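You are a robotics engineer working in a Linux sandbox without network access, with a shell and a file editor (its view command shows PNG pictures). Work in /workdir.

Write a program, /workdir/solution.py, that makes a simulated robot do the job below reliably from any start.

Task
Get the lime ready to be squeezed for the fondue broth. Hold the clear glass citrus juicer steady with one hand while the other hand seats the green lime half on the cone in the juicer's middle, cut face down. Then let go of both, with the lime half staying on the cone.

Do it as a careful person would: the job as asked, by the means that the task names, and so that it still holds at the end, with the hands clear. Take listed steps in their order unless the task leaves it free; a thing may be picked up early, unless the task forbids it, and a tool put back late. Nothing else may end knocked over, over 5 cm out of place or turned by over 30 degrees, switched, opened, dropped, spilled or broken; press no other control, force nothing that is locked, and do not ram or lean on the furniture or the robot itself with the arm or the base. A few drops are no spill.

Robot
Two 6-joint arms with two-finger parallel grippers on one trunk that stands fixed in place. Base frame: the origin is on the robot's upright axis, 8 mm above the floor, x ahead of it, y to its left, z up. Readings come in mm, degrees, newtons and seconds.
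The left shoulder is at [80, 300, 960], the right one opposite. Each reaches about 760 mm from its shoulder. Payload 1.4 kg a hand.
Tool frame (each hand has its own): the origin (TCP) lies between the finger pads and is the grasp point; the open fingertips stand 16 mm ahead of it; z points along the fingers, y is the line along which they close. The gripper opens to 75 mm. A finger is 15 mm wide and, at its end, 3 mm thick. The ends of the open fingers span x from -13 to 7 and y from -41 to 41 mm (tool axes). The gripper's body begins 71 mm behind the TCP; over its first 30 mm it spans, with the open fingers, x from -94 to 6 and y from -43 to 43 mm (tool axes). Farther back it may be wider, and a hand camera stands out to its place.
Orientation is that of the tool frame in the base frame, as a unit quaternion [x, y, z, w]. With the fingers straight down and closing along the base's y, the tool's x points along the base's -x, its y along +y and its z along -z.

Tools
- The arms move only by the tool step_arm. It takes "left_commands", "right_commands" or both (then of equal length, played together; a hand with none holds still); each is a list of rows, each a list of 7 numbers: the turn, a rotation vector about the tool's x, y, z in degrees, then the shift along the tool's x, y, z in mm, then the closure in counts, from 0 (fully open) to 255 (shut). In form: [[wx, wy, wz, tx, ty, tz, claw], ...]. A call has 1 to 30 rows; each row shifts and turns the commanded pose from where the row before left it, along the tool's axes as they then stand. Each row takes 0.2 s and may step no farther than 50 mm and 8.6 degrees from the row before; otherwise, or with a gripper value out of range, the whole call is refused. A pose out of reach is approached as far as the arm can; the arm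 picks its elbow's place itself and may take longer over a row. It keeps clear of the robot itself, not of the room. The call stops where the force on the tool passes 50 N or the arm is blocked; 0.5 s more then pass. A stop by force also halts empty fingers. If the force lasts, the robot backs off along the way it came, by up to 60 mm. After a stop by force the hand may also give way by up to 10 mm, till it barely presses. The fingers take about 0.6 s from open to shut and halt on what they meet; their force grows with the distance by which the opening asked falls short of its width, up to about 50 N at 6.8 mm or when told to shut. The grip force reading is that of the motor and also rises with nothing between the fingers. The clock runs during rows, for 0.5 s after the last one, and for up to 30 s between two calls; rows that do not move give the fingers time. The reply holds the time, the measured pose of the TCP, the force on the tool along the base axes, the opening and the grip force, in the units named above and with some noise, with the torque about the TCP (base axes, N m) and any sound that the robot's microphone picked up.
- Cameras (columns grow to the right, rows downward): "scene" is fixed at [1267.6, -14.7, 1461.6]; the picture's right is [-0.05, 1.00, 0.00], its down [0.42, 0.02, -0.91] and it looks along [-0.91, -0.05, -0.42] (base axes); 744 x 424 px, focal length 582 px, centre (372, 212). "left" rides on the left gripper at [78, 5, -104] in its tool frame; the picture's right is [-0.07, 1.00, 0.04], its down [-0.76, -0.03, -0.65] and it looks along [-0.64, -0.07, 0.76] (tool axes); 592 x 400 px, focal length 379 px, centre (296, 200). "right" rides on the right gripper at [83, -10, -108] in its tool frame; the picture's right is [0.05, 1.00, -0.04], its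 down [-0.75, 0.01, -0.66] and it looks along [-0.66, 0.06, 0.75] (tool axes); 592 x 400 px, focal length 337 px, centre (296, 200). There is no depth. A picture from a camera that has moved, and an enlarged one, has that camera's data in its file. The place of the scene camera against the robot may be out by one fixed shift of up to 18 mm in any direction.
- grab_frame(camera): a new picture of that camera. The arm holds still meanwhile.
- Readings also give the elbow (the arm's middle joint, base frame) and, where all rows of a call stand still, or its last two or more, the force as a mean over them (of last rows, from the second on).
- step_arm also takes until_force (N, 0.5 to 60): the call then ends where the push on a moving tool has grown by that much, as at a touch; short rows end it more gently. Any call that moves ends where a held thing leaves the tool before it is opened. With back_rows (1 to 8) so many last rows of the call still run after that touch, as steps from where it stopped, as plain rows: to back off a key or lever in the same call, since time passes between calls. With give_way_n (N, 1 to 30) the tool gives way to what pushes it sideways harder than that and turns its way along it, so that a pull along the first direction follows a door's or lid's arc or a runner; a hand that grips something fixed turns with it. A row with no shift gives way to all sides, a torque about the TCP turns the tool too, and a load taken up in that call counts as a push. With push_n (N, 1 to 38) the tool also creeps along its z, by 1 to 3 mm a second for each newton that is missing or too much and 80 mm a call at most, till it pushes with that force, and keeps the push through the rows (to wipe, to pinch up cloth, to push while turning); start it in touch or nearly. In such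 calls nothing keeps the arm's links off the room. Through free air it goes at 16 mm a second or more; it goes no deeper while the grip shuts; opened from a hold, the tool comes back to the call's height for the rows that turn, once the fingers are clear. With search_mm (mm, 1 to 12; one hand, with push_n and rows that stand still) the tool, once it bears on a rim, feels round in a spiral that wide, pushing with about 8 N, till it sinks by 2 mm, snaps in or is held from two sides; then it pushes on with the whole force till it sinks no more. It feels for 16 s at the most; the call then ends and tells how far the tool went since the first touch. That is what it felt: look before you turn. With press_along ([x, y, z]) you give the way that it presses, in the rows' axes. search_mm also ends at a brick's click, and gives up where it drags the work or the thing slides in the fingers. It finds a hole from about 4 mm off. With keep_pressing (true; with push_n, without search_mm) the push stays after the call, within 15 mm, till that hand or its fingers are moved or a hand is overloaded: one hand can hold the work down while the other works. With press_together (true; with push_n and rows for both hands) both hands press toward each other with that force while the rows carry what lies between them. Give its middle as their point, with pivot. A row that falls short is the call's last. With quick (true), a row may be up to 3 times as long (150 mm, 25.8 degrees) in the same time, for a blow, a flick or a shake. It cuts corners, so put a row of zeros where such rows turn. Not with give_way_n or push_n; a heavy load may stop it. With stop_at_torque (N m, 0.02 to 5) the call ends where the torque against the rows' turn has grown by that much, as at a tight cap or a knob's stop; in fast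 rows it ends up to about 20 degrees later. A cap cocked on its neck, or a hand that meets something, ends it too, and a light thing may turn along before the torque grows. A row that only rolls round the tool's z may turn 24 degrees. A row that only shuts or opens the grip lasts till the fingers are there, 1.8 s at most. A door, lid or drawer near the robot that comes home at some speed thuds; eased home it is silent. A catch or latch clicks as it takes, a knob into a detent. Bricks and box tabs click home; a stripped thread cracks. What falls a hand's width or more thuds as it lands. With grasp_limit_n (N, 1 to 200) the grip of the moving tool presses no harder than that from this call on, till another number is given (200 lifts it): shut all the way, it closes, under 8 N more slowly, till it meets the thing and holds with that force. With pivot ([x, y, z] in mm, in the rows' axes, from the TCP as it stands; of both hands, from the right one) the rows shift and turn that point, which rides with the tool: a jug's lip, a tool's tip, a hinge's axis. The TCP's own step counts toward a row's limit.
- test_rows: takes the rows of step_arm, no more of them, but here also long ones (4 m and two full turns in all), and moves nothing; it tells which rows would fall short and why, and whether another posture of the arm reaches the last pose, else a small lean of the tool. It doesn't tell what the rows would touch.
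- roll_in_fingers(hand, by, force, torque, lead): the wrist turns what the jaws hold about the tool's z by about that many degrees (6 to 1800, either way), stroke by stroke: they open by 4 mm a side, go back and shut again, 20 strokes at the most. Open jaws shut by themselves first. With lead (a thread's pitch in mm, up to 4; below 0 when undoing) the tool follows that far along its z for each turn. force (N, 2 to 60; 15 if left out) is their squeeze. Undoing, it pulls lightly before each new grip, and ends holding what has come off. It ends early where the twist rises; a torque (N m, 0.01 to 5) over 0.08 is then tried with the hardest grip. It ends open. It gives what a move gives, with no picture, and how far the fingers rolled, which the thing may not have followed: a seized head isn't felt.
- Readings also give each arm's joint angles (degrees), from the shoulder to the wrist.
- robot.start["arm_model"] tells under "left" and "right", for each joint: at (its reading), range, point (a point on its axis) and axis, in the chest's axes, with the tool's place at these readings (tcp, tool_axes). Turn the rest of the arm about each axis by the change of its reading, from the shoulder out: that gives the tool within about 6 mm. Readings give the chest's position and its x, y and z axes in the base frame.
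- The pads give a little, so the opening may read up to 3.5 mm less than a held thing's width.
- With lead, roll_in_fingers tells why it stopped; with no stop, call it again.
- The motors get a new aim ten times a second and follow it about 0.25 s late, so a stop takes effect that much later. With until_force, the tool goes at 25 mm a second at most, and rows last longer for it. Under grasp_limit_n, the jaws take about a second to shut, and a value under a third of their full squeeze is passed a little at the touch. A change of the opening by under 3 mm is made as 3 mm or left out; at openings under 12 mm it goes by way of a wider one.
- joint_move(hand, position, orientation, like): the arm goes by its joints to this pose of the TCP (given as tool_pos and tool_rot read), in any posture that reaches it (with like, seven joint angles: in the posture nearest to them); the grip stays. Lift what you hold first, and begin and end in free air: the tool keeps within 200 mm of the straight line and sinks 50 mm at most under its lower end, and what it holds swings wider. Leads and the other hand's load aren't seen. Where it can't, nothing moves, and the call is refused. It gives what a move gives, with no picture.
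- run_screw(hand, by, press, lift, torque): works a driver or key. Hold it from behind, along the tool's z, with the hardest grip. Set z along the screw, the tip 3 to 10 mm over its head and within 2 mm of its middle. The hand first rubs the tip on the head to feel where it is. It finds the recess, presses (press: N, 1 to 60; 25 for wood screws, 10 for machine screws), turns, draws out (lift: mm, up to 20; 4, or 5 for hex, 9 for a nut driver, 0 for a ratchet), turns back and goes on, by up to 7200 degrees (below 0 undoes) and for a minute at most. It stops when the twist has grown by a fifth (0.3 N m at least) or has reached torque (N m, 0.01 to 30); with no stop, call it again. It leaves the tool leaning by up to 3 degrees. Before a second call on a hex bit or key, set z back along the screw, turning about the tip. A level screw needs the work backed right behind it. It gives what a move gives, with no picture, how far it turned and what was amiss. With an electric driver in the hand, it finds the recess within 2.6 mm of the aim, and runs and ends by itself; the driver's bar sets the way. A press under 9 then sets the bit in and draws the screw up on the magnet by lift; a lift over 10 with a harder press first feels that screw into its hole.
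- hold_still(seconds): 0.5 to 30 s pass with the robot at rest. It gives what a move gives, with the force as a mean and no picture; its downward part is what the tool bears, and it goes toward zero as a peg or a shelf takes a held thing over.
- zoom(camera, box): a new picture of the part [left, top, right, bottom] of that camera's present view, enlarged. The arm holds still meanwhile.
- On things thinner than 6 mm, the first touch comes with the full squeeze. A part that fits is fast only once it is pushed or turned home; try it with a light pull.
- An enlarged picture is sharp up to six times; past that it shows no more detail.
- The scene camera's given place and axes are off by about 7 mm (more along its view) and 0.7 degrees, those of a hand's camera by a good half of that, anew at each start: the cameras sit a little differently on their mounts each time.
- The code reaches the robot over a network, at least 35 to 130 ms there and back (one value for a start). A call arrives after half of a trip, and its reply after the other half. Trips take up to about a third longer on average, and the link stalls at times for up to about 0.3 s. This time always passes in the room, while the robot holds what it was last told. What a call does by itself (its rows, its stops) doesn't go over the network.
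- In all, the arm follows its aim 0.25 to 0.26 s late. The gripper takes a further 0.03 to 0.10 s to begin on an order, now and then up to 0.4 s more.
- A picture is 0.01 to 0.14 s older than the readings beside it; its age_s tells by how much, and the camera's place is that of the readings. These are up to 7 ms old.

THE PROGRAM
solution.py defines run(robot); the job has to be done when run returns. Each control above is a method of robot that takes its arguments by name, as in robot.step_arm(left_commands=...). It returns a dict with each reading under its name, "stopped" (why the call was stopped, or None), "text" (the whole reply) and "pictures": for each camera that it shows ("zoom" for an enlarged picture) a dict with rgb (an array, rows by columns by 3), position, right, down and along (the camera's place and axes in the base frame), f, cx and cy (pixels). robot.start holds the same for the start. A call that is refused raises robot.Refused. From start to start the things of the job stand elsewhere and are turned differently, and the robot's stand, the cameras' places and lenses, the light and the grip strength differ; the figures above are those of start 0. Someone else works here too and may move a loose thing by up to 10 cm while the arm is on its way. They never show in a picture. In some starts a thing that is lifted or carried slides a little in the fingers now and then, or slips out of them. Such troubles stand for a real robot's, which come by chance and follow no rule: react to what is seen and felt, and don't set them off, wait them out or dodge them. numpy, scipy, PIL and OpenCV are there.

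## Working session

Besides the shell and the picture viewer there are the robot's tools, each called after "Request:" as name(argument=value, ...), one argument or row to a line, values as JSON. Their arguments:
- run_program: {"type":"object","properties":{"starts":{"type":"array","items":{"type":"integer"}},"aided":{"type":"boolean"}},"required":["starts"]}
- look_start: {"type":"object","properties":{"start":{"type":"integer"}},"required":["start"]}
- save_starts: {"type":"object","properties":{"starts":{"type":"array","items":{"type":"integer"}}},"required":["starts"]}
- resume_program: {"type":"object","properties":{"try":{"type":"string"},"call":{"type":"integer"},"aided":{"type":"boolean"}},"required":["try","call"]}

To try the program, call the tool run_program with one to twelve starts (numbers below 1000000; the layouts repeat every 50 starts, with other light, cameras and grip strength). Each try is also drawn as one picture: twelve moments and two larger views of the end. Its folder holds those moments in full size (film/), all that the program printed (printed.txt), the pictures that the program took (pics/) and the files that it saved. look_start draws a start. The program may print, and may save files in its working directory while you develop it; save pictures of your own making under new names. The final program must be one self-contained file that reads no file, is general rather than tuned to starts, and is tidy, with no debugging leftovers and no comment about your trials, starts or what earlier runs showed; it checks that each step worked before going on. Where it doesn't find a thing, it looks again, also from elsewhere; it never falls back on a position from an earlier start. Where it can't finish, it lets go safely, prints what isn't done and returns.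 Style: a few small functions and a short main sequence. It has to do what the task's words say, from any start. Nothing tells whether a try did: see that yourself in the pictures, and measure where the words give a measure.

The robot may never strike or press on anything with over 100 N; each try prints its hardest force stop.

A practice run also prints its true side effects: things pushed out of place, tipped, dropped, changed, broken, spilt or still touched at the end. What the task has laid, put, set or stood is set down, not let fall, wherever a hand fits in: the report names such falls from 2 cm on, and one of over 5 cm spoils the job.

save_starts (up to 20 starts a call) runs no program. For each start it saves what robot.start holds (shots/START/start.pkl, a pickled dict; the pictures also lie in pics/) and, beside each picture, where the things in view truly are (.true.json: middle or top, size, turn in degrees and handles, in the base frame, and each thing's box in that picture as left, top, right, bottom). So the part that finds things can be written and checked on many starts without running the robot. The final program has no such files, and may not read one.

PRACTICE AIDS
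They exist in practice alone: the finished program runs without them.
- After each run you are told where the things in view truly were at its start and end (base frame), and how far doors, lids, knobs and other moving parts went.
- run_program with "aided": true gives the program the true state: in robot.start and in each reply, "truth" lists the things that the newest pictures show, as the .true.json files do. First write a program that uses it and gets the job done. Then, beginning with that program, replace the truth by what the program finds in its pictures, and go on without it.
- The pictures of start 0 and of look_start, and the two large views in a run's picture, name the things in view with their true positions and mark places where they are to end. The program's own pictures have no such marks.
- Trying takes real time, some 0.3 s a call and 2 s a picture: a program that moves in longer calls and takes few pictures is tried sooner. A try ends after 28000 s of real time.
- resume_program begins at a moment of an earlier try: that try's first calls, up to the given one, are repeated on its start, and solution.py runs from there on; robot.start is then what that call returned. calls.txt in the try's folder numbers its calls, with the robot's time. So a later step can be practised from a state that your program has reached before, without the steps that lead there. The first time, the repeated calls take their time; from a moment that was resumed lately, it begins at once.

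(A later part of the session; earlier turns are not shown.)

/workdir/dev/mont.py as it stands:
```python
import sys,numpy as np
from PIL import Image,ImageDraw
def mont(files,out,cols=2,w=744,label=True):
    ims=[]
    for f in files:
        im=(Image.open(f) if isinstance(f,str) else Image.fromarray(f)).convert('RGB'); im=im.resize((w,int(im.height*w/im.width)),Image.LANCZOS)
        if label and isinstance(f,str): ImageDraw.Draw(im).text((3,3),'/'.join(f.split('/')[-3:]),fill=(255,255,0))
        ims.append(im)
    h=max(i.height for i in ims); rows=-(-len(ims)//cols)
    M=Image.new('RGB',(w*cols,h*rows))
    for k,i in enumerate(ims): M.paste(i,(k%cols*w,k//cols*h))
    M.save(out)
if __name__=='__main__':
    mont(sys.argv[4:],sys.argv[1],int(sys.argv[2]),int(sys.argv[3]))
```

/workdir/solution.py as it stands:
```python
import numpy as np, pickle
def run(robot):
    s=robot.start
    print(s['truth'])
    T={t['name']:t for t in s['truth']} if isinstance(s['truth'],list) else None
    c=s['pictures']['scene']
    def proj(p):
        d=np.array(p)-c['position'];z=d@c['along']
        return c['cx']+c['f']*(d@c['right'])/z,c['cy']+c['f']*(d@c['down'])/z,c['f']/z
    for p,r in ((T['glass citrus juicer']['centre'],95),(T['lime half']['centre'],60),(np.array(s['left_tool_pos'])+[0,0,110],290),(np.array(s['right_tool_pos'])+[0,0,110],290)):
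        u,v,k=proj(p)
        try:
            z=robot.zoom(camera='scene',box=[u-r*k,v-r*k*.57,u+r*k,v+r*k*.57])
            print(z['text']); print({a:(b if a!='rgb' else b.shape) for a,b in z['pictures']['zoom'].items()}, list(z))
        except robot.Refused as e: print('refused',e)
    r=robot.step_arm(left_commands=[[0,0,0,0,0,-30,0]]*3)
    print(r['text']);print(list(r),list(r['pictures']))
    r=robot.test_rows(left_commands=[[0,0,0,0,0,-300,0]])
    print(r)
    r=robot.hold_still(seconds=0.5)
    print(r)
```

View /workdir/dev/v.png

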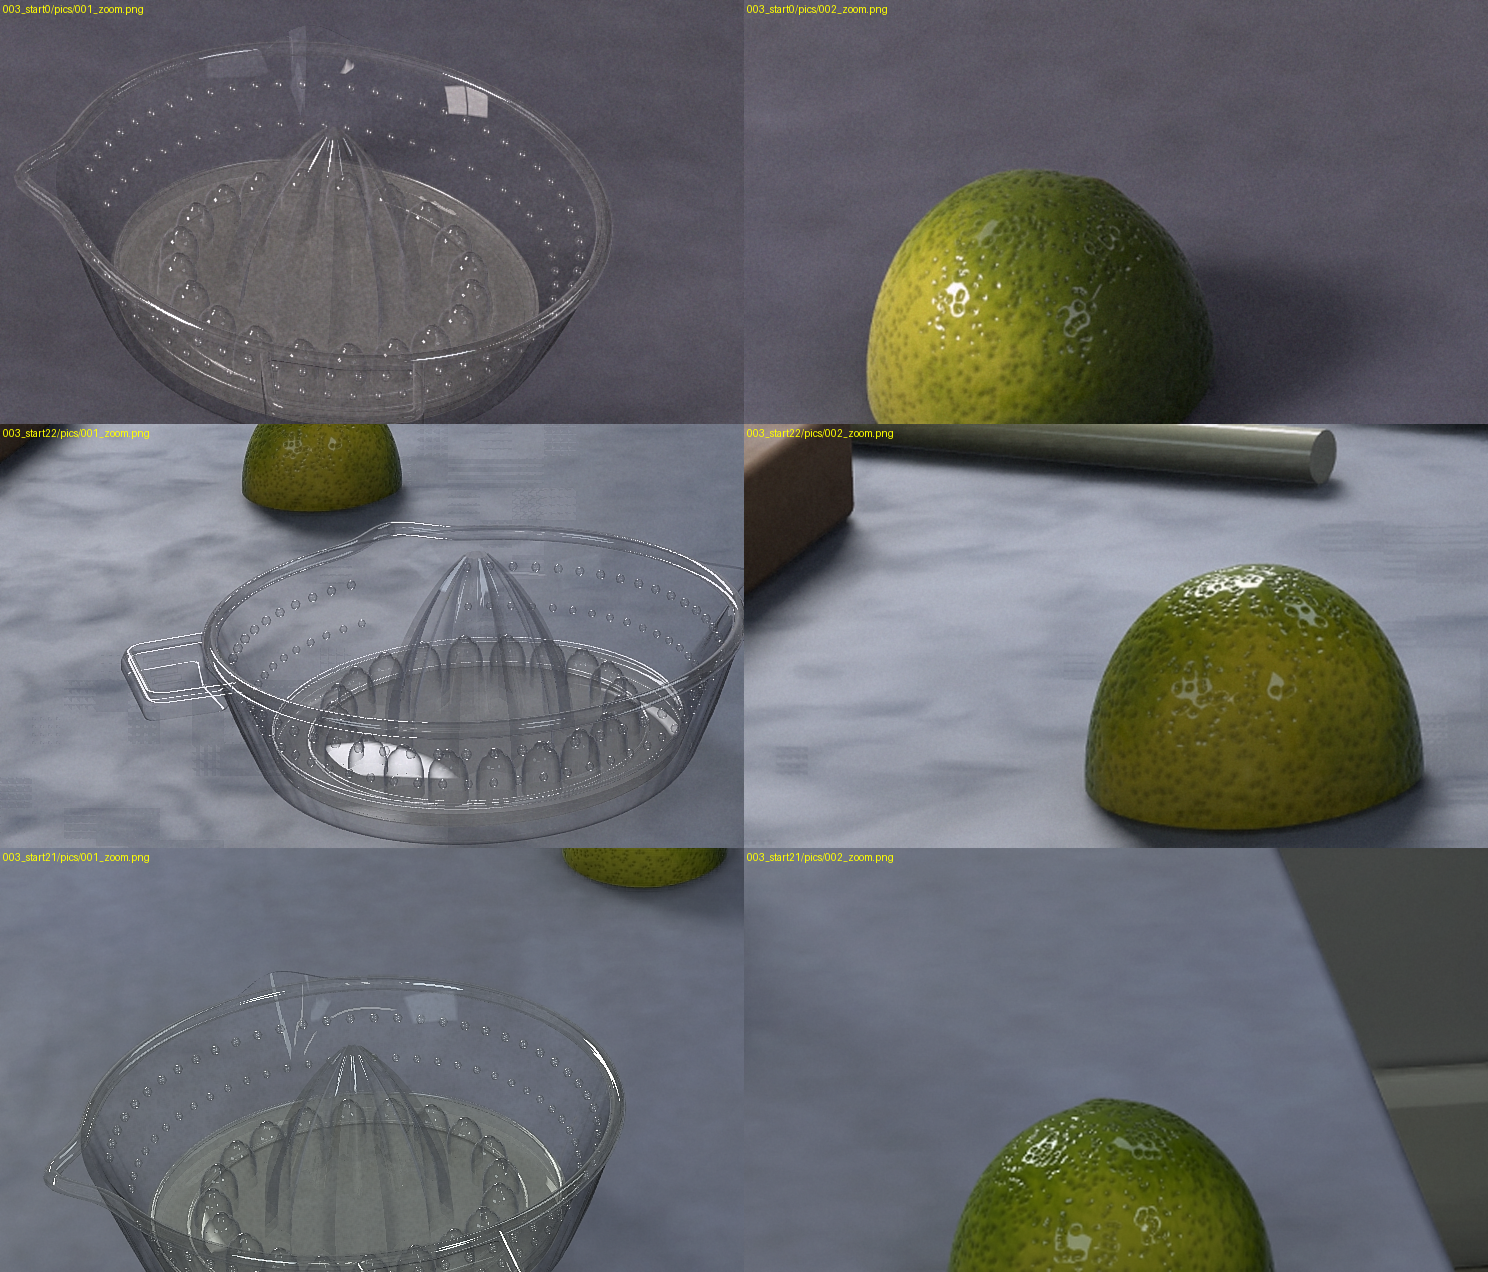

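```bash
cd /workdir; ls runs/003_start{0,22,21}/pics/*zoom.png; python3 dev/mont.py dev/v.png 2 744 runs/003_start{22,21}/pics/003_zoom.png
cat > dev/kin0.py <<'E'
import pickle,numpy as np
from scipy.spatial.transform import Rotation as Rot
np.set_printoptions(precision=3,suppress=True,linewidth=150)
def pose(m,q):
    R=np.eye(3);t=np.zeros(3);out=[]
    for a,p,q0,qq in zip(m['axis'],m['point'],m['at'],q):
        a=np.array(a);p=np.array(p)
        out.append((R@p+t,R@a))
        if not a.any(): continue
        Ri=Rot.from_rotvec(a/np.linalg.norm(a)*np.radians(qq-q0)).as_matrix()
        t=t+R@(p-Ri@p);R=R@Ri
    return out,R@np.array(m['tcp'])+t,R@np.array(m['tool_axes']).T
for s in (0,3,13):
    d=pickle.load(open(f'shots/{s}/start.pkl','rb'))
    for h in ('left','right'):
        o,t,R=pose(d['arm_model'][h],[0,0,0,90,90,90,0])
        print(s,h,[ (p.round(1).tolist(),a.round(2).tolist()) for p,a in o],t,R.round(3).tolist())
E
python3 dev/kin0.py
```

```text
runs/003_start0/pics/001_zoom.png
runs/003_start0/pics/002_zoom.png
runs/003_start0/pics/003_zoom.png
runs/003_start21/pics/001_zoom.png
runs/003_start21/pics/002_zoom.png
runs/003_start21/pics/003_zoom.png
runs/003_start22/pics/001_zoom.png
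runs/003_start22/pics/002_zoom.png
runs/003_start22/pics/003_zoom.png
0 left [([60.0, 300.0, -40.9], [0.0, 0.0, -1.0]), ([80.0, 300.0, 0.0], [-0.0, 1.0, 0.0]), ([80.0, 300.0, 0.0], [0.0, 0.0, 0.0]), ([80.0, 300.0, 264.0], [-0.0, 1.0, -0.0]), ([325.0, 300.0, 324.0], [-0.0, 1.0, -0.0]), ([364.5, 300.0, 250.0], [1.0, 0.0, 0.0]), ([325.0, 300.0, 214.7], [-0.0, -0.0, 1.0])] [281.021 300.006  83.668] [[-1.0, -0.0, 0.0], [-0.0, 1.0, 0.0], [-0.0, 0.0, -1.0]]
0 right [([60.0, -300.0, -40.9], [0.0, 0.0, 1.0]), ([80.0, -300.0, -0.0], [0.0, 1.0, 0.0]), ([80.0, -300.0, -0.0], [0.0, 0.0, 0.0]), ([80.0, -300.0, 264.0], [0.0, 1.0, -0.0]), ([324.9, -300.0, 324.0], [0.0, 1.0, -0.0]), ([364.5, -300.0, 250.0], [-1.0, 0.0, 0.0]), ([325.1, -300.0, 214.7], [-0.0, 0.0, -1.0])] [ 281.024 -299.945   83.691] [[-1.0, 0.0, -0.0], [0.0, 1.0, 0.0], [0.0, 0.0, -1.0]]
3 left [([60.0, 300.0, -40.9], [0.0, 0.0, -1.0]), ([80.0, 299.9, 0.0], [-0.0, 1.0, 0.0]), ([80.0, 299.9, 0.0], [0.0, 0.0, 0.0]), ([80.0, 300.0, 264.0], [-0.0, 1.0, 0.0]), ([325.0, 300.0, 324.1], [-0.0, 1.0, -0.0]), ([364.5, 300.0, 250.0], [1.0, 0.0, 0.0]), ([324.9, 300.0, 214.7], [-0.0, -0.0, 1.0])] [280.961 300.009  83.718] [[-1.0, 0.0, 0.0], [0.0, 1.0, 0.0], [-0.0, 0.0, -1.0]]
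3 right [([60.0, -300.0, -40.9], [0.0, 0.0, 1.0]), ([80.0, -300.0, 0.0], [-0.0, 1.0, 0.0]), ([80.0, -300.0, 0.0], [0.0, 0.0, 0.0]), ([80.0, -300.0, 264.0], [-0.0, 1.0, 0.0]), ([325.0, -299.9, 324.0], [-0.0, 1.0, 0.0]), ([364.5, -299.9, 250.0], [-1.0, -0.0, -0.0]), ([325.0, -300.0, 214.7], [-0.0, 0.0, -1.0])] [ 280.961 -300.001   83.755] [[-1.0, -0.0, -0.0], [-0.0, 1.0, 0.0], [0.0, 0.0, -1.0]]
13 left [([60.0, 300.0, -40.9], [0.0, 0.0, -1.0]), ([80.0, 300.0, 0.0], [0.0, 1.0, 0.0]), ([80.0, 300.0, 0.0], [0.0, 0.0, 0.0]), ([80.1, 300.0, 264.0], [0.0, 1.0, 0.0]), ([325.0, 300.0, 324.0], [0.0, 1.0, -0.0]), ([364.5, 300.0, 250.0], [1.0, -0.0, 0.0]), ([325.0, 300.0, 214.7], [-0.0, -0.0, 1.0])] [280.996 300.033  83.698] [[-1.0, -0.0, 0.0], [-0.0, 1.0, 0.0], [-0.0, 0.0, -1.0]]
13 right [([60.0, -300.0, -40.9], [0.0, 0.0, 1.0]), ([80.0, -299.9, -0.0], [0.0, 1.0, 0.0]), ([80.0, -299.9, -0.0], [0.0, 0.0, 0.0]), ([80.0, -300.0, 264.0], [0.0, 1.0, -0.0]), ([325.0, -300.0, 324.0], [0.0, 1.0, -0.0]), ([364.5, -300.0, 250.0], [-1.0, 0.0, -0.0]), ([325.0, -300.1, 214.7], [0.0, -0.0, -1.0])] [ 280.976 -300.06    83.728] [[-1.0, 0.0, 0.0], [0.0, 1.0, -0.0], [-0.0, -0.0, -1.0]]
```

View /workdir/dev/v.png

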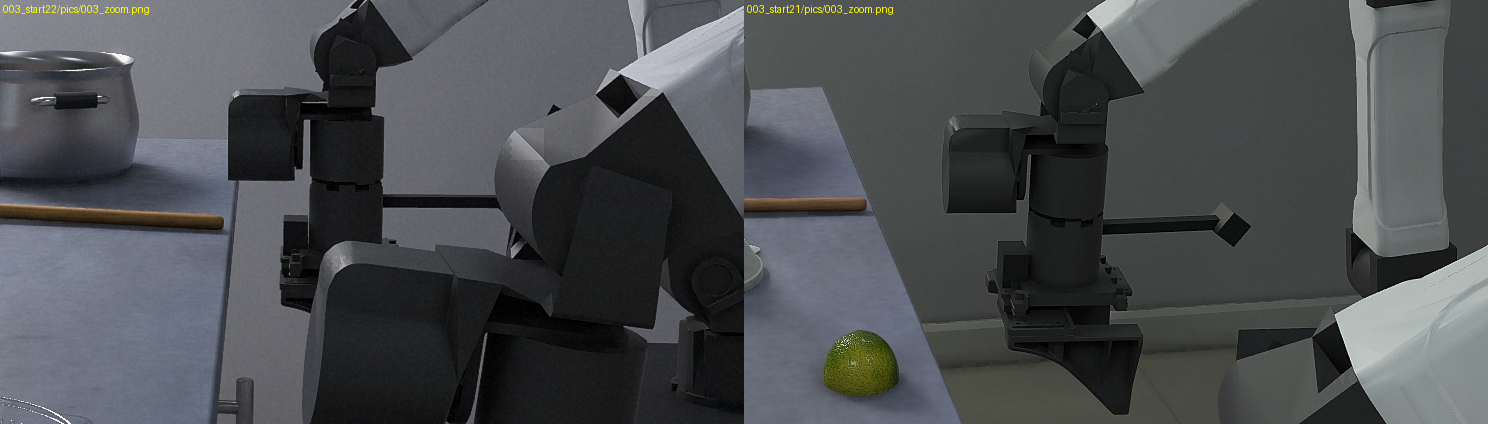

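```bash
cd /workdir; cat > dev/kin.py <<'E'
import numpy as np, json, pickle
from scipy.spatial.transform import Rotation as Rot
np.set_printoptions(precision=1,suppress=True,linewidth=170)
SIDE={'left':1,'right':-1}
def ik(hand,p,R):
    """vectorised; returns q (n,6) with yaw positive to the left, ok"""
    p=np.asarray(p,float);R=np.asarray(R,float)
    x,y,z=R[...,0],R[...,1],R[...,2]
    w=p-44*x-166.3*z-np.array([60,300*SIDE[hand],960])
    q1=np.arctan2(w[...,1],w[...,0])
    rad=np.stack([np.cos(q1),np.sin(q1),0*q1],-1);lat=np.stack([-np.sin(q1),np.cos(q1),0*q1],-1)
    zl=(z*lat).sum(-1);zr=(z*rad).sum(-1)
    th=np.arctan2(zr,-z[...,2])
    r=np.hypot(w[...,0],w[...,1])-20-74*np.sin(th);h=w[...,2]+74*np.cos(th)
    L2=np.hypot(245,60);d=np.hypot(r,h)
    c=(d*d-264**2-L2**2)/(2*264*L2)
    bend=np.arccos(np.clip(c,-1,1))
    q2=np.arctan2(r,h)-np.arctan2(L2*np.sin(bend),264+L2*np.cos(bend))
    q3=bend+np.arctan2(60,245)
    q4=np.pi-th-q2-q3
    q5=np.arcsin(np.clip(zl,-1,1))
    x0=-np.cos(th)[...,None]*rad-np.sin(th)[...,None]*np.array([0,0,1.])
    q6=np.arctan2(-(x0*y).sum(-1),(x0*x).sum(-1))
    q=np.degrees(np.stack(np.broadcast_arrays(q1,q2,q3,q4,q5,q6),-1))
    ok=(c<0.99)&(abs(q[...,3])<87)&(abs(q[...,4])<87)&(abs(q[...,5])<117)&(q[...,2]<174)&(q[...,1]>-87)&(q[...,1]<117)
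    return q,ok
def orient(az,tilt,roll=0):
    return (Rot.from_euler('ZYZ',[az,180-tilt,roll],degrees=True)).as_matrix()
def truth(s):
    T={}
    for c in ('scene','left','right'):
        for t in json.load(open(f'/workdir/shots/{s}/pics/000_{c}.true.json'))['things']: T[t['name']]=t
    return T
def mintilt(hand,p):
    az=np.degrees(np.arctan2(p[1]-300*SIDE[hand],p[0]-60))
    for t in range(0,100):
        if ik(hand,p,orient(az,t))[1]: return t
    return None
if __name__=='__main__':
    d=pickle.load(open('shots/0/start.pkl','rb'))
    for h in SIDE: print(ik(h,d[h+'_tool_pos'],Rot.from_quat(d[h+'_tool_rot']).as_matrix()),d[h+'_joint angles'])
    print('r    ',list(range(150,800,50)))
    for z in range(1400,800,-50): print(z,[mintilt('left',[60+r,300,z]) for r in range(150,800,50)])
    for s in range(35):
        T=truth(s);z0=T['lime half']['foot_top_z'][0]
        L=np.array(T['lime half']['centre']);L[2]=z0+14
        C=np.array(T['juicer cone']['top']);C[2]=z0+80
        print(s,z0,'lime R/L',mintilt('right',L),mintilt('left',L),' over cone R/L',mintilt('right',C),mintilt('left',C))
E
python3 dev/kin.py
```

```text
(array([ 0.3,  4.7, 87.4, 87.4,  0.3,  0.2]), np.False_) [-0.3, 4.8, 0.0, 87.4, 87.5, 90.4, -0.2]
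(array([-36.1,   1.4,  90.8,  87.7,  -0.5, -35.7]), np.False_) [-36.2, 1.4, 0.0, 90.8, 87.7, 90.4, -35.7]
r     [150, 200, 250, 300, 350, 400, 450, 500, 550, 600, 650, 700, 750]
1400 [None, 84, 83, 84, 85, 88, 92, 97, None, None, None, None, None]
1350 [None, 73, 71, 71, 73, 77, 81, 86, 92, None, None, None, None]
1300 [67, 63, 60, 60, 61, 65, 70, 75, 82, 90, None, None, None]
1250 [58, 53, 50, 49, 50, 54, 59, 65, 72, 80, 90, None, None]
1200 [49, 43, 40, 39, 40, 43, 49, 56, 63, 71, 81, 94, None]
1150 [38, 32, 29, 29, 30, 33, 39, 46, 55, 63, 73, 85, None]
1100 [26, 20, 18, 18, 20, 24, 29, 38, 46, 56, 65, 77, 95]
1050 [11, 7, 6, 7, 10, 15, 21, 29, 39, 49, 59, 71, 87]
1000 [0, 0, 0, 0, 1, 6, 13, 22, 32, 43, 53, 65, 81]
950 [0, 0, 0, 0, 0, 0, 6, 16, 27, 37, 48, 61, 77]
900 [0, 0, 0, 0, 0, 0, 0, 11, 22, 33, 45, 57, 74]
850 [0, 0, 0, 0, 0, 0, 0, 7, 18, 30, 42, 55, 73]
0 959.0 lime R/L 30 53  over cone R/L 62 39
1 977.0 lime R/L 32 37  over cone R/L 57 15
2 948.0 lime R/L 6 36  over cone R/L 47 31
3 870.0 lime R/L 15 30  over cone R/L 43 22
4 941.0 lime R/L 0 18  over cone R/L 35 46
5 832.0 lime R/L 0 9  over cone R/L 22 0
6 940.0 lime R/L 27 59  over cone R/L 81 21
7 849.0 lime R/L 23 53  over cone R/L 38 7
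8 962.0 lime R/L 40 83  over cone R/L 72 41
9 973.0 lime R/L 35 55  over cone R/L 76 54
10 961.0 lime R/L 43 87  over cone R/L 48 24
11 835.0 lime R/L 11 25  over cone R/L 37 0
12 864.0 lime R/L 0 40  over cone R/L 26 16
13 824.0 lime R/L 0 0  over cone R/L 19 0
14 935.0 lime R/L 88 None  over cone R/L 68 43
15 874.0 lime R/L 0 58  over cone R/L 41 11
16 855.0 lime R/L 13 47  over cone R/L 40 13
17 838.0 lime R/L 0 34  over cone R/L 9 2
18 853.0 lime R/L 0 47  over cone R/L 6 4
19 975.0 lime R/L 61 91  over cone R/L None 72
20 933.0 lime R/L 0 27  over cone R/L 49 8
21 947.0 lime R/L 10 51  over cone R/L 50 44
22 968.0 lime R/L 61 59  over cone R/L 83 35
23 964.0 lime R/L 30 51  over cone R/L 65 39
24 969.0 lime R/L 15 43  over cone R/L 54 30
25 919.0 lime R/L 22 81  over cone R/L 44 20
26 869.0 lime R/L 39 76  over cone R/L 62 47
27 948.0 lime R/L 83 73  over cone R/L 56 30
28 870.0 lime R/L 37 None  over cone R/L 23 21
29 948.0 lime R/L 9 67  over cone R/L 39 26
30 864.0 lime R/L 7 41  over cone R/L 39 5
31 838.0 lime R/L 11 36  over cone R/L 21 3
32 941.0 lime R/L 18 60  over cone R/L 45 36
33 961.0 lime R/L 44 86  over cone R/L None 74
34 953.0 lime R/L 20 54  over cone R/L 51 49
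```

```bash
cd /workdir; cat > dev/lib0.py <<'E'
import numpy as np, pickle
from scipy.spatial.transform import Rotation as Rot
np.set_printoptions(precision=1,suppress=True,linewidth=170)
SIDE={'left':1,'right':-1}
LOG=open('log.txt','w')
def log(*a): print(*a,file=LOG,flush=True)
def orient(az,tilt,roll=0):
    return Rot.from_euler('ZYZ',[az,180-tilt,roll],degrees=True).as_matrix()
def azim(hand,p): return np.degrees(np.arctan2(p[1]-300*SIDE[hand],p[0]-60))
def tr(r): return {t['name']:t for t in r.get('truth',[])}
class Arm:
    def __init__(s,robot,hand):
        s.robot,s.hand=robot,hand;s.claw=0;s.read(robot.start);s.cp,s.cR=s.p.copy(),s.R.copy()
    def read(s,r):
        s.r=r;h=s.hand
        s.p=np.array(r[h+'_tool_pos']);s.R=Rot.from_quat(r[h+'_tool_rot']).as_matrix();s.w=r[h+'_grip_width'];s.f=np.array(r[h+'_ft_force'])
    def show(s,tag):
        r=s.r
        extra={k:v for k,v in r.items() if isinstance(v,str) and k not in('text',)}
        log(tag,s.hand,'t',r['t'],'p',s.p,'err',s.p-s.cp,'rot',Rot.from_matrix(s.R@s.cR.T).as_rotvec(degrees=True),'w',s.w,'F',s.f,extra)
    def go(s,p=None,R=None,claw=None,step=30,tag='go',**kw):
        p=s.cp if p is None else np.array(p,float);R=s.cR if R is None else R
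        if claw is not None: s.claw=claw
        w=Rot.from_matrix(s.cR.T@R).as_rotvec(degrees=True)
        n=int(max(1,np.ceil(np.linalg.norm(p-s.cp)/step),np.ceil(np.linalg.norm(w)/7)))
        rows=[];Q=s.cR
        for i in range(n):
            rows.append([*map(float,w/n),*map(float,Q.T@(p-s.cp)/n),s.claw]);Q=Q@Rot.from_rotvec(w/n,degrees=True).as_matrix()
        for i in range(0,n,30):
            s.read(s.robot.step_arm(**{s.hand+'_commands':rows[i:i+30]},**kw))
        s.cp,s.cR=p,R;s.show(tag)
    def jm(s,p,R):
        s.read(s.robot.joint_move(hand=s.hand,position=list(map(float,p)),orientation=Rot.from_matrix(R).as_quat().tolist()))
        s.cp,s.cR=np.array(p,float),R;s.show('jm')
def zoom(robot,p,r):
    c=SC[0]
    d=np.array(p)-c['position'];z=d@c['along'];u=c['cx']+c['f']*(d@c['right'])/z;v=c['cy']+c['f']*(d@c['down'])/z
    a=min(372,r*c['f']/z);b=a*424/744;u=np.clip(u,a,744-a);v=np.clip(v,b,424-b)
    return robot.zoom(camera='scene',box=[round(float(x),1) for x in (u-a,v-b,u+a,v+b)])
SC=[]
def state(r):
    T=tr(r)
    for k in ('lime half','glass citrus juicer','juicer cone'):
        if k in T: log('   ',{a:b for a,b in T[k].items() if a!='box'})
E
cat > dev/e1.py <<'E'
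def run(robot):
    SC.append(robot.start['pictures']['scene'])
    T=tr(robot.start);L=np.array(T['lime half']['centre']);C=np.array(T['juicer cone']['top']);z0=T['lime half']['foot_top_z'][0]
    a=Arm(robot,'right');b=Arm(robot,'left')
    up=np.array([0,0,1.])
    a.go(a.cp+[-30,0,120],orient(0,35))
    for i in range(3): a.go(tag='still')
    b.go(b.cp+[-30,0,120],orient(0,35))
    L[2]=z0;C[2]=z0
    R=orient(azim('right',L),40)
    a.go(L+80*up,R); robot.grab_frame(camera='right'); zoom(robot,L+60*up,220)
    for h in (40,30,20,15,10):
        a.go(L+h*up,step=10)
    robot.grab_frame(camera='right'); state(zoom(robot,L+30*up,160))
    a.go(L+18*up)
    a.go(claw=255,grasp_limit_n=15);a.go();robot.grab_frame(camera='right'); state(zoom(robot,L+30*up,160))
    a.go(L+110*up,step=15);robot.grab_frame(camera='right'); state(zoom(robot,L+100*up,160))
    R=orient(azim('right',C),42)
    a.go(C+100*up,R,step=20);robot.grab_frame(camera='right'); r=zoom(robot,C+60*up,160);state(r)
    for i in range(2):
        d=C-tr(r)['lime half']['centre'];d[2]=-8
        a.go(a.cp+d);r=zoom(robot,C+60*up,160);state(r)
    for i in range(7):
        a.go(a.cp-8*up,step=4);state(a.r)
    robot.grab_frame(camera='right');state(zoom(robot,C+50*up,160))
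    a.go(claw=0);a.go(a.cp+70*up,step=10);robot.grab_frame(camera='right');state(zoom(robot,C+50*up,160))
E
cat dev/lib0.py dev/e1.py > solution.py
python3 - <<'E'
import pickle,numpy as np
from scipy.spatial.transform import Rotation as Rot
np.set_printoptions(precision=2,suppress=True,linewidth=170)
A=[]
for s in range(35):
    d=pickle.load(open(f'/workdir/shots/{s}/start.pkl','rb'))
    for h in ('left','right'):
        R=Rot.from_quat(d[h+'_tool_rot']).as_matrix();c=d['pictures'][h]
        A.append([*R.T@(c['position']-d[h+'_tool_pos']),*R.T@c['along'],c['f'],*c['rgb'].shape[:2]])
A=np.array(A);print(A.min(0));print(A.mean(0));print(A.max(0))
E
```

```text
[  76.31  -14.26 -110.23   -0.68   -0.13    0.74  323.3   400.    592.  ]
[  83.62   -0.39 -106.97   -0.61   -0.      0.79  363.14  400.    592.  ]
[  90.08   14.04 -103.78   -0.54    0.13    0.84  409.9   400.    592.  ]
```

Request:
run_program(
  starts=[31],
  aided=true,
)

```text
start 31: the program ran to its end; ended at 38 s after 43 calls; force stops 0; side effects: none; picture: runs/004_start31/film.png
truly, at the start (base frame, mm): glass citrus juicer middle [454.0, 77.0, 861.0], turned -27.0 degrees; lime half middle [538.0, -105.0, 853.0], turned 76.0 degrees; juicer cone top [450.0, 69.0, 864.0], turned 112.0 degrees; four zone key middle [414.0, 324.0, 842.0], slid to -0.0 (shut 0.0, open 1.0); three zone key middle [414.0, 367.0, 842.0], slid to -0.0 (shut 0.0, open 1.0); two zone key middle [414.0, 409.0, 842.0], slid to -0.0 (shut 0.0, open 1.0); wooden spoon middle [493.0, -443.0, 845.0], turned -6.0 degrees; lemongrass stalk middle [623.0, -236.0, 842.0], turned -4.0 degrees; lemongrass stalk middle [650.0, -319.0, 842.0], turned 19.0 degrees; small garnish bowl middle [671.0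, -388.0, 855.0], turned -90.0 degrees; saucepan middle [678.0, 368.0, 892.0], turned 151.0 degrees; spring onion middle [680.0, 69.0, 866.0], turned -97.0 degrees; fondue pot middle [512.0, -655.0, 886.0], turned -70.0 degrees; spring onion middle [715.0, 46.0, 866.0], turned -98.0 degrees; spring onion leaf middle [723.0, -55.0, 862.0], turned to 0.0 degrees (shut -70.0, open 70.0); spring onion leaf middle [747.0, -71.0, 866.0], turned to -0.1 degrees (shut -70.0, open 70.0)
truly, at the end (base frame, mm): glass citrus juicer middle [454.0, 77.0, 861.0], turned -27.0 degrees; lime half middle [538.0, -44.0, 853.0], turned 77.0 degrees; juicer cone top [450.0, 69.0, 864.0], turned 112.0 degrees; four zone key middle [414.0, 324.0, 842.0], slid to -0.0 (shut 0.0, open 1.0); three zone key middle [414.0, 367.0, 842.0], slid to -0.0 (shut 0.0, open 1.0); two zone key middle [414.0, 409.0, 842.0], slid to -0.0 (shut 0.0, open 1.0); one zone key middle [414.0, 451.0, 842.0], slid to -0.0 (shut 0.0, open 1.0); plus key middle [414.0, 516.0, 842.0], slid to -0.0 (shut 0.0, open 1.0); minus key middle [414.0, 558.0, 842.0], slid to -0.0 (shut 0.0, open 1.0); saucepan middle [678.0, 368.0, 892.0], turned 151.0 degrees; spring onion middle [680.0, 69.0, 866.0], turned -97.0 degrees
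truly, parts that move: four zone key slides from 0 (shut) to 1 (open) mm: -0 at the start, -0 to -0 on the way, -0 at the end; three zone key slides from 0 (shut) to 1 (open) mm: -0 at the start, -0 to -0 on the way, -0 at the end; two zone key slides from 0 (shut) to 1 (open) mm: -0 at the start, -0 to -0 on the way, -0 at the end; spring onion leaf turns from -70 (shut) to 70 (open) degrees: 0 at the start, 0 to 0 on the way, 0 at the end; spring onion leaf turns from -70 (shut) to 70 (open) degrees: -0.1 at the start, -0.1 to -0.1 on the way, -0.1 at the end; spring onion leaf turns from -70 (shut) to 70 (open) degrees: 0 at the start, 0 to 0 on the way, 0 at the end; spring onion leaf turns from -70 (shut) to 70 (open) degrees: -0.1 at the start, -0.1 to -0.1 on the way, -0.1 at the end; spring onion leaf turns from -70 (shut) to 70 (open) degrees: -0.1 at the start, -0.1 to -0.1 on the way, -0.1 at the end
```

```bash
cd /workdir; ls runs/004_start31; grep -v "juicer" runs/004_start31/log.txt | cut -c1-170 | head -48; python3 dev/mont.py dev/v.png 3 560 $(ls runs/004_start31/pics/*.png | tail -n +4|head -9)
```

```text
calls.txt
film
film.png
log.txt
pics
printed.txt
solution.py
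go right t 1.6 p [ 367.6 -301.2 1002.1] err [-0.5  0.2 -2.3] rot [-0.1  0.6  0.1] w 74.9 F [4.6 0.7 3.1] {}
still right t 2.4 p [ 367.6 -301.2 1002.4] err [-0.5  0.2 -2. ] rot [-0.   0.4  0.1] w 74.9 F [3.7 0.4 1.3] {}
still right t 3.2 p [ 367.6 -301.2 1002.4] err [-0.5  0.2 -2. ] rot [-0.   0.4  0.1] w 74.9 F [ 3.  -0.7  1.1] {}
still right t 4.0 p [ 367.6 -301.2 1002.4] err [-0.5  0.2 -2. ] rot [-0.   0.4  0.1] w 74.9 F [1.6 0.2 2. ] {}
go left t 5.8 p [ 367.8  300.6 1003.8] err [ 1.2  0.7 -1.2] rot [ 0.2  0.3 -0.2] w 74.9 F [2.7 0.1 3.1] {}
go right t 8.4 p [ 538.3 -107.7  922.6] err [ 0.3 -2.7  4.6] rot [-0.  -0.1 -0.9] w 74.9 F [-7.4 -3.4 -1.1] {}
go right t 10.1 p [ 540.1 -107.   886.2] err [ 2.1 -2.   8.2] rot [ 0.  -0.4 -0.9] w 74.9 F [ 0.9 -0.4  1.9] {}
go right t 11.0 p [ 540.1 -106.7  874.7] err [ 2.1 -1.7  6.7] rot [ 0.  -0.2 -0.9] w 74.9 F [-3.5 -1.1  2.4] {}
go right t 11.8 p [ 540.3 -106.6  865.1] err [ 2.3 -1.6  7.1] rot [-0.  -0.4 -0.8] w 74.9 F [0.4 0.3 3.5] {}
go right t 12.6 p [ 540.5 -106.2  864.7] err [ 2.5 -1.2 11.7] rot [ 0.1 -0.4 -0.7] w 74.9 F [-0.3 -0.9  4.9] {}
go right t 13.4 p [ 540.7 -106.3  864.3] err [ 2.7 -1.3 16.3] rot [ 0.1 -0.4 -0.6] w 74.9 F [-0.7 -0.8  6.6] {}
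    {'name': 'lime half', 'centre': [538.0, -44.0, 853.0], 'size': [47.0, 45.0, 30.0], 'yaw': 77.0, 'tilt': 0, 'foot_top_z': [838.0, 867.0]}
go right t 14.3 p [ 540.6 -106.3  864.9] err [ 2.6 -1.3  8.9] rot [ 0.1 -0.4 -0.6] w 74.9 F [-1.  -1.2  3.7] {}
go right t 19.6 p [ 540.4 -104.5  863.9] err [2.4 0.5 7.9] rot [ 0.5 -0.5 -0.3] w 0.3 F [-1.2 -0.9  1.5] {}
go right t 20.4 p [ 540.4 -104.5  863.9] err [2.4 0.5 7.9] rot [ 0.5 -0.5 -0.3] w 0.3 F [-2.5 -1.6  1.4] {}
    {'name': 'lime half', 'centre': [538.0, -44.0, 853.0], 'size': [47.0, 45.0, 30.0], 'yaw': 77.0, 'tilt': 0, 'foot_top_z': [838.0, 867.0]}
go right t 22.6 p [ 537.8 -105.7  937.7] err [ -0.2  -0.7 -10.3] rot [-0.3  1.3 -0.2] w 0.3 F [-0.6  0.  -2.9] {}
    {'name': 'lime half', 'centre': [538.0, -44.0, 853.0], 'size': [47.0, 45.0, 30.0], 'yaw': 77.0, 'tilt': 0, 'foot_top_z': [838.0, 867.0]}
go right t 25.4 p [450.6  66.2 941. ] err [ 0.6 -2.8  3. ] rot [ 0.2  0.  -0.5] w 0.3 F [-7.1 -7.  -3. ] {}
    {'name': 'lime half', 'centre': [538.0, -44.0, 853.0], 'size': [47.0, 45.0, 30.0], 'yaw': 77.0, 'tilt': 0, 'foot_top_z': [838.0, 867.0]}
go right t 27.2 p [363.6 182.8 935.3] err [1.6 0.8 5.3] rot [0.6 0.2 0.5] w 0.3 F [ -4.9 -12.4  -1.6] {}
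    {'name': 'lime half', 'centre': [538.0, -44.0, 853.0], 'size': [47.0, 45.0, 30.0], 'yaw': 77.0, 'tilt': 0, 'foot_top_z': [838.0, 867.0]}
go right t 28.9 p [285.2 279.4 926.9] err [ 11.2 -15.6   4.9] rot [0.3 0.1 0.3] w 0.3 F [-1.7 -4.1  1.2] {'right hand out of reach, approached as far as the arm can': 'ro
    {'name': 'lime half', 'centre': [538.0, -44.0, 853.0], 'size': [47.0, 45.0, 30.0], 'yaw': 77.0, 'tilt': 0, 'foot_top_z': [838.0, 867.0]}
go right t 30.0 p [286.  283.2 922.7] err [ 12.  -11.8   8.7] rot [ 1.5 -0.2  0.1] w 0.3 F [1.8 9.3 3. ] {}
    {'name': 'lime half', 'centre': [538.0, -44.0, 853.0], 'size': [47.0, 45.0, 30.0], 'yaw': 77.0, 'tilt': 0, 'foot_top_z': [838.0, 867.0]}
go right t 31.0 p [287.7 287.6 921.7] err [13.7 -7.4 15.7] rot [ 2.8 -0.6  0. ] w 0.3 F [ 3.2 11.5  3. ] {'the right forearm leant on something, up to 5 N': ''}
    {'name': 'lime half', 'centre': [538.0, -44.0, 853.0], 'size': [47.0, 45.0, 30.0], 'yaw': 77.0, 'tilt': 0, 'foot_top_z': [838.0, 867.0]}
go right t 32.0 p [287.6 287.9 920.9] err [13.6 -7.1 22.9] rot [ 3.1 -0.7  0.1] w 0.3 F [-0.8 -5.6  0. ] {'right hand out of reach, approached as far as the arm can': 'ro
    {'name': 'lime half', 'centre': [538.0, -44.0, 853.0], 'size': [47.0, 45.0, 30.0], 'yaw': 77.0, 'tilt': 0, 'foot_top_z': [838.0, 867.0]}
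go right t 32.9 p [287.5 287.9 921.1] err [13.5 -7.1 31.1] rot [ 3.1 -0.7  0.1] w 0.3 F [-1.4 -1.   0.1] {'right hand out of reach, approached as far as the arm can': 'ro
    {'name': 'lime half', 'centre': [538.0, -44.0, 853.0], 'size': [47.0, 45.0, 30.0], 'yaw': 77.0, 'tilt': 0, 'foot_top_z': [838.0, 867.0]}
go right t 33.6 p [287.5 287.9 921.1] err [13.5 -7.1 39.1] rot [ 3.1 -0.7  0.1] w 0.3 F [-0.9 -0.8  0.3] {'right hand out of reach, approached as far as the arm can': 'ro
    {'name': 'lime half', 'centre': [538.0, -44.0, 853.0], 'size': [47.0, 45.0, 30.0], 'yaw': 77.0, 'tilt': 0, 'foot_top_z': [838.0, 867.0]}
go right t 34.5 p [287.5 287.9 921.1] err [13.5 -7.1 47.1] rot [ 3.1 -0.7  0.1] w 0.3 F [-0.9 -1.4  0.5] {'right hand out of reach, approached as far as the arm can': 'ro
    {'name': 'lime half', 'centre': [538.0, -44.0, 853.0], 'size': [47.0, 45.0, 30.0], 'yaw': 77.0, 'tilt': 0, 'foot_top_z': [838.0, 867.0]}
go right t 35.3 p [287.5 287.9 921.1] err [13.5 -7.1 55.1] rot [ 3.1 -0.7  0.1] w 0.3 F [ 0.  -1.   0.9] {'right hand out of reach, approached as far as the arm can': 'ro
    {'name': 'lime half', 'centre': [538.0, -44.0, 853.0], 'size': [47.0, 45.0, 30.0], 'yaw': 77.0, 'tilt': 0, 'foot_top_z': [838.0, 867.0]}
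    {'name': 'lime half', 'centre': [538.0, -44.0, 853.0], 'size': [47.0, 45.0, 30.0], 'yaw': 77.0, 'tilt': 0, 'foot_top_z': [838.0, 867.0]}
go right t 36.9 p [284.  284.2 918.4] err [ 10.  -10.8  52.4] rot [ 1.7 -0.2  0.6] w 74.6 F [ -4.1 -13.1  -1.1] {'the right forearm leant on something, up to 4 N': ''}
go right t 38.1 p [284.6 276.5 923.5] err [ 10.6 -18.5 -12.5] rot [-0.4  0.4  0.5] w 74.6 F [ 0.3 -0.4 -1.2] {'right hand out of reach, approached as far as the arm can':
    {'name': 'lime half', 'centre': [538.0, -44.0, 853.0], 'size': [47.0, 45.0, 30.0], 'yaw': 77.0, 'tilt': 0, 'foot_top_z': [838.0, 867.0]}
```

View /workdir/dev/v.png

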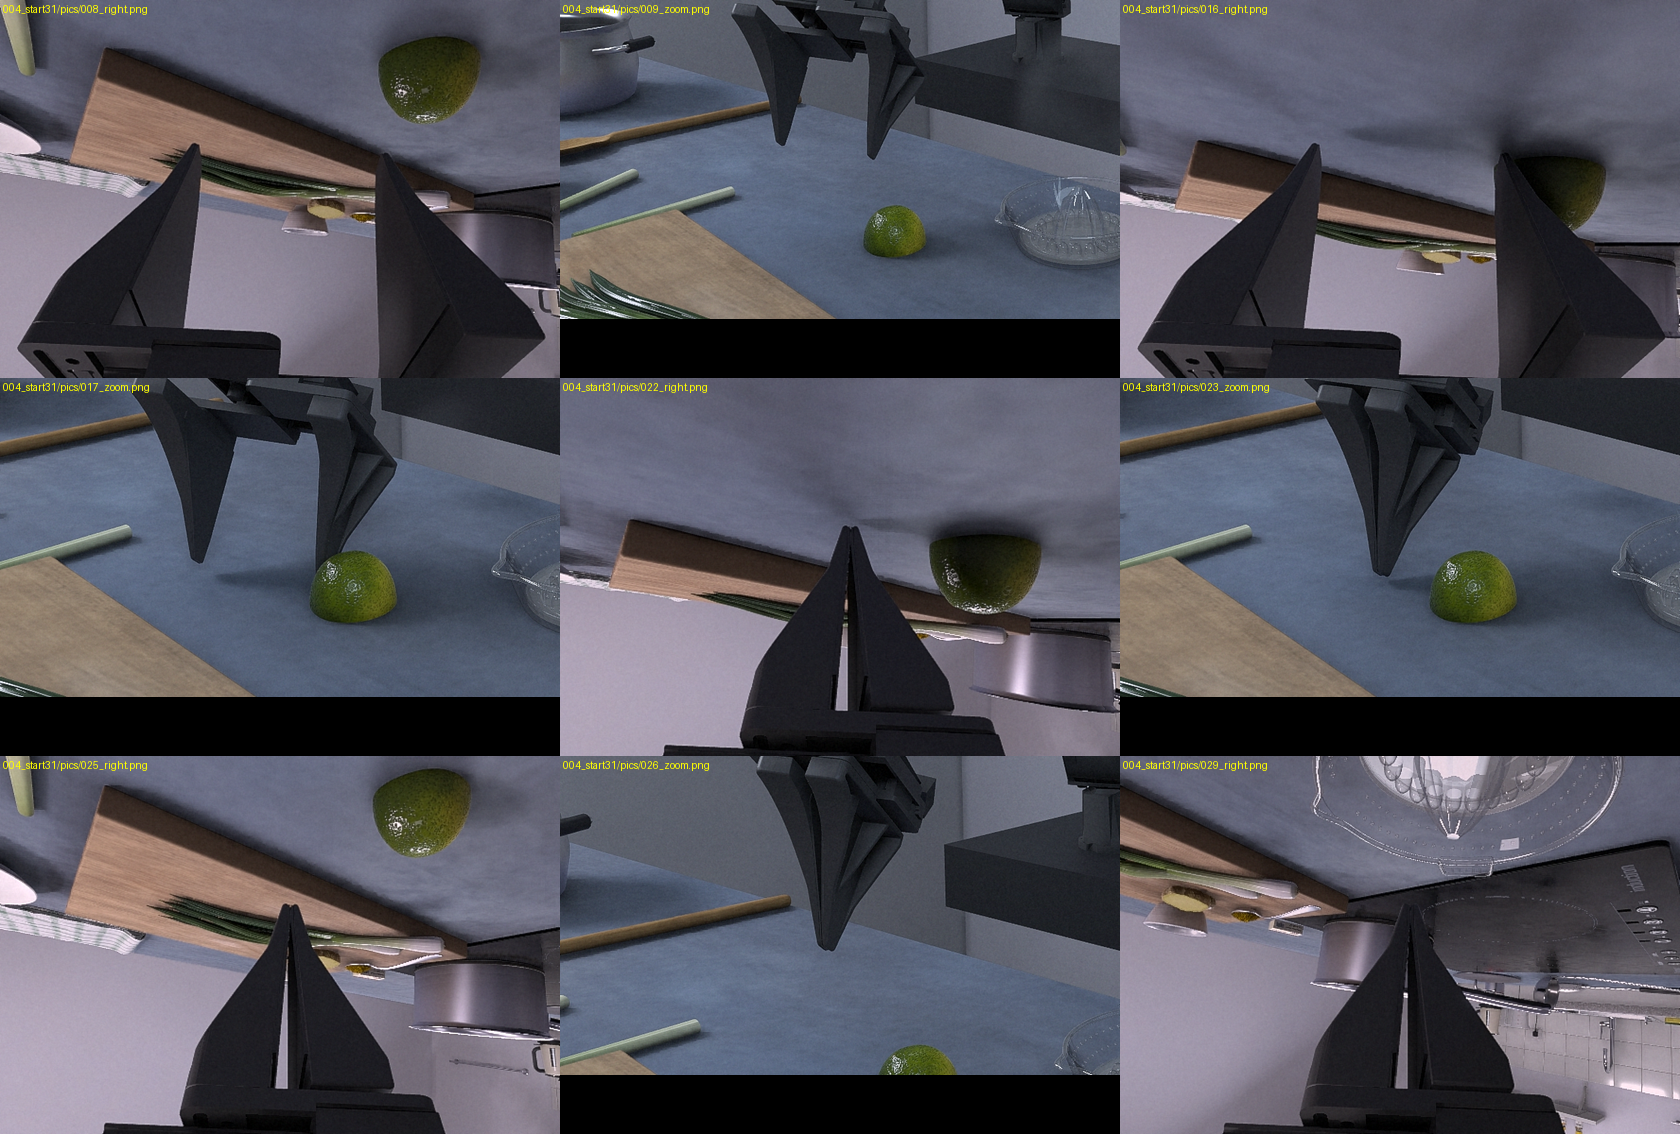

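```bash
cd /workdir; cat > dev/e1.py <<'E'
def state(r):
    T=tr(r)
    if 'lime half' in T and 'juicer cone' in T:
        l=T['lime half'];c=T['juicer cone']['top'];j=T['glass citrus juicer']
        log('      lime-cone',np.array(l['centre'])-c,'tilt',l['tilt'],'foot/top over counter',np.array(l['foot_top_z'])-j['foot_top_z'][0],'cone',c)
def run(robot):
    SC.append(robot.start['pictures']['scene'])
    T=tr(robot.start);L=np.array(T['lime half']['centre']);C=np.array(T['juicer cone']['top']);z0=T['lime half']['foot_top_z'][0]
    a=Arm(robot,'right');b=Arm(robot,'left')
    up=np.array([0,0,1.])
    a.go(a.cp+[-30,0,120],orient(0,35))
    b.go(b.cp+[-30,0,120],orient(0,35))
    for i in range(2):
        L[2]=z0;C[2]=z0
        R=orient(azim('right',L),40)
        a.go(L+80*up,R); T=tr(robot.grab_frame(camera='scene'))
        L=np.array(T['lime half']['centre']);C=np.array(T['juicer cone']['top'])
    L[2]=z0;C[2]=z0
    for h in (30,20,15,10,5):
        a.go(L+h*up,step=10)
    a.go(L+14*up)
    a.go(claw=255,grasp_limit_n=15);a.go();robot.grab_frame(camera='right'); state(zoom(robot,L+30*up,160))
    if a.w<20: return
    a.go(L+110*up,step=15)
    R=orient(azim('right',C),42)
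    a.go(C+100*up,R,step=20); r=zoom(robot,C+60*up,160);state(r)
    off={838.:0,853.:6,835.:11,849.:-8}.get(z0,0)
    for i in range(3):
        d=C-tr(r)['lime half']['centre']+[off,0,0];d[2]=-8
        a.go(a.cp+np.clip(d,-15,15));r=a.r;state(r)
    robot.grab_frame(camera='right');zoom(robot,C+60*up,160)
    for i in range(9):
        a.go(a.cp-8*up,step=4);state(a.r)
    robot.grab_frame(camera='right');state(zoom(robot,C+50*up,160))
    a.go(a.cp+(a.p[2]-a.cp[2]-6)*up);state(a.r)
    a.go(claw=0);state(a.r);a.go(a.cp+70*up,step=10);robot.grab_frame(camera='right');state(zoom(robot,C+50*up,160))
E
cat dev/lib0.py dev/e1.py > solution.py
```

```text
(no output)
```

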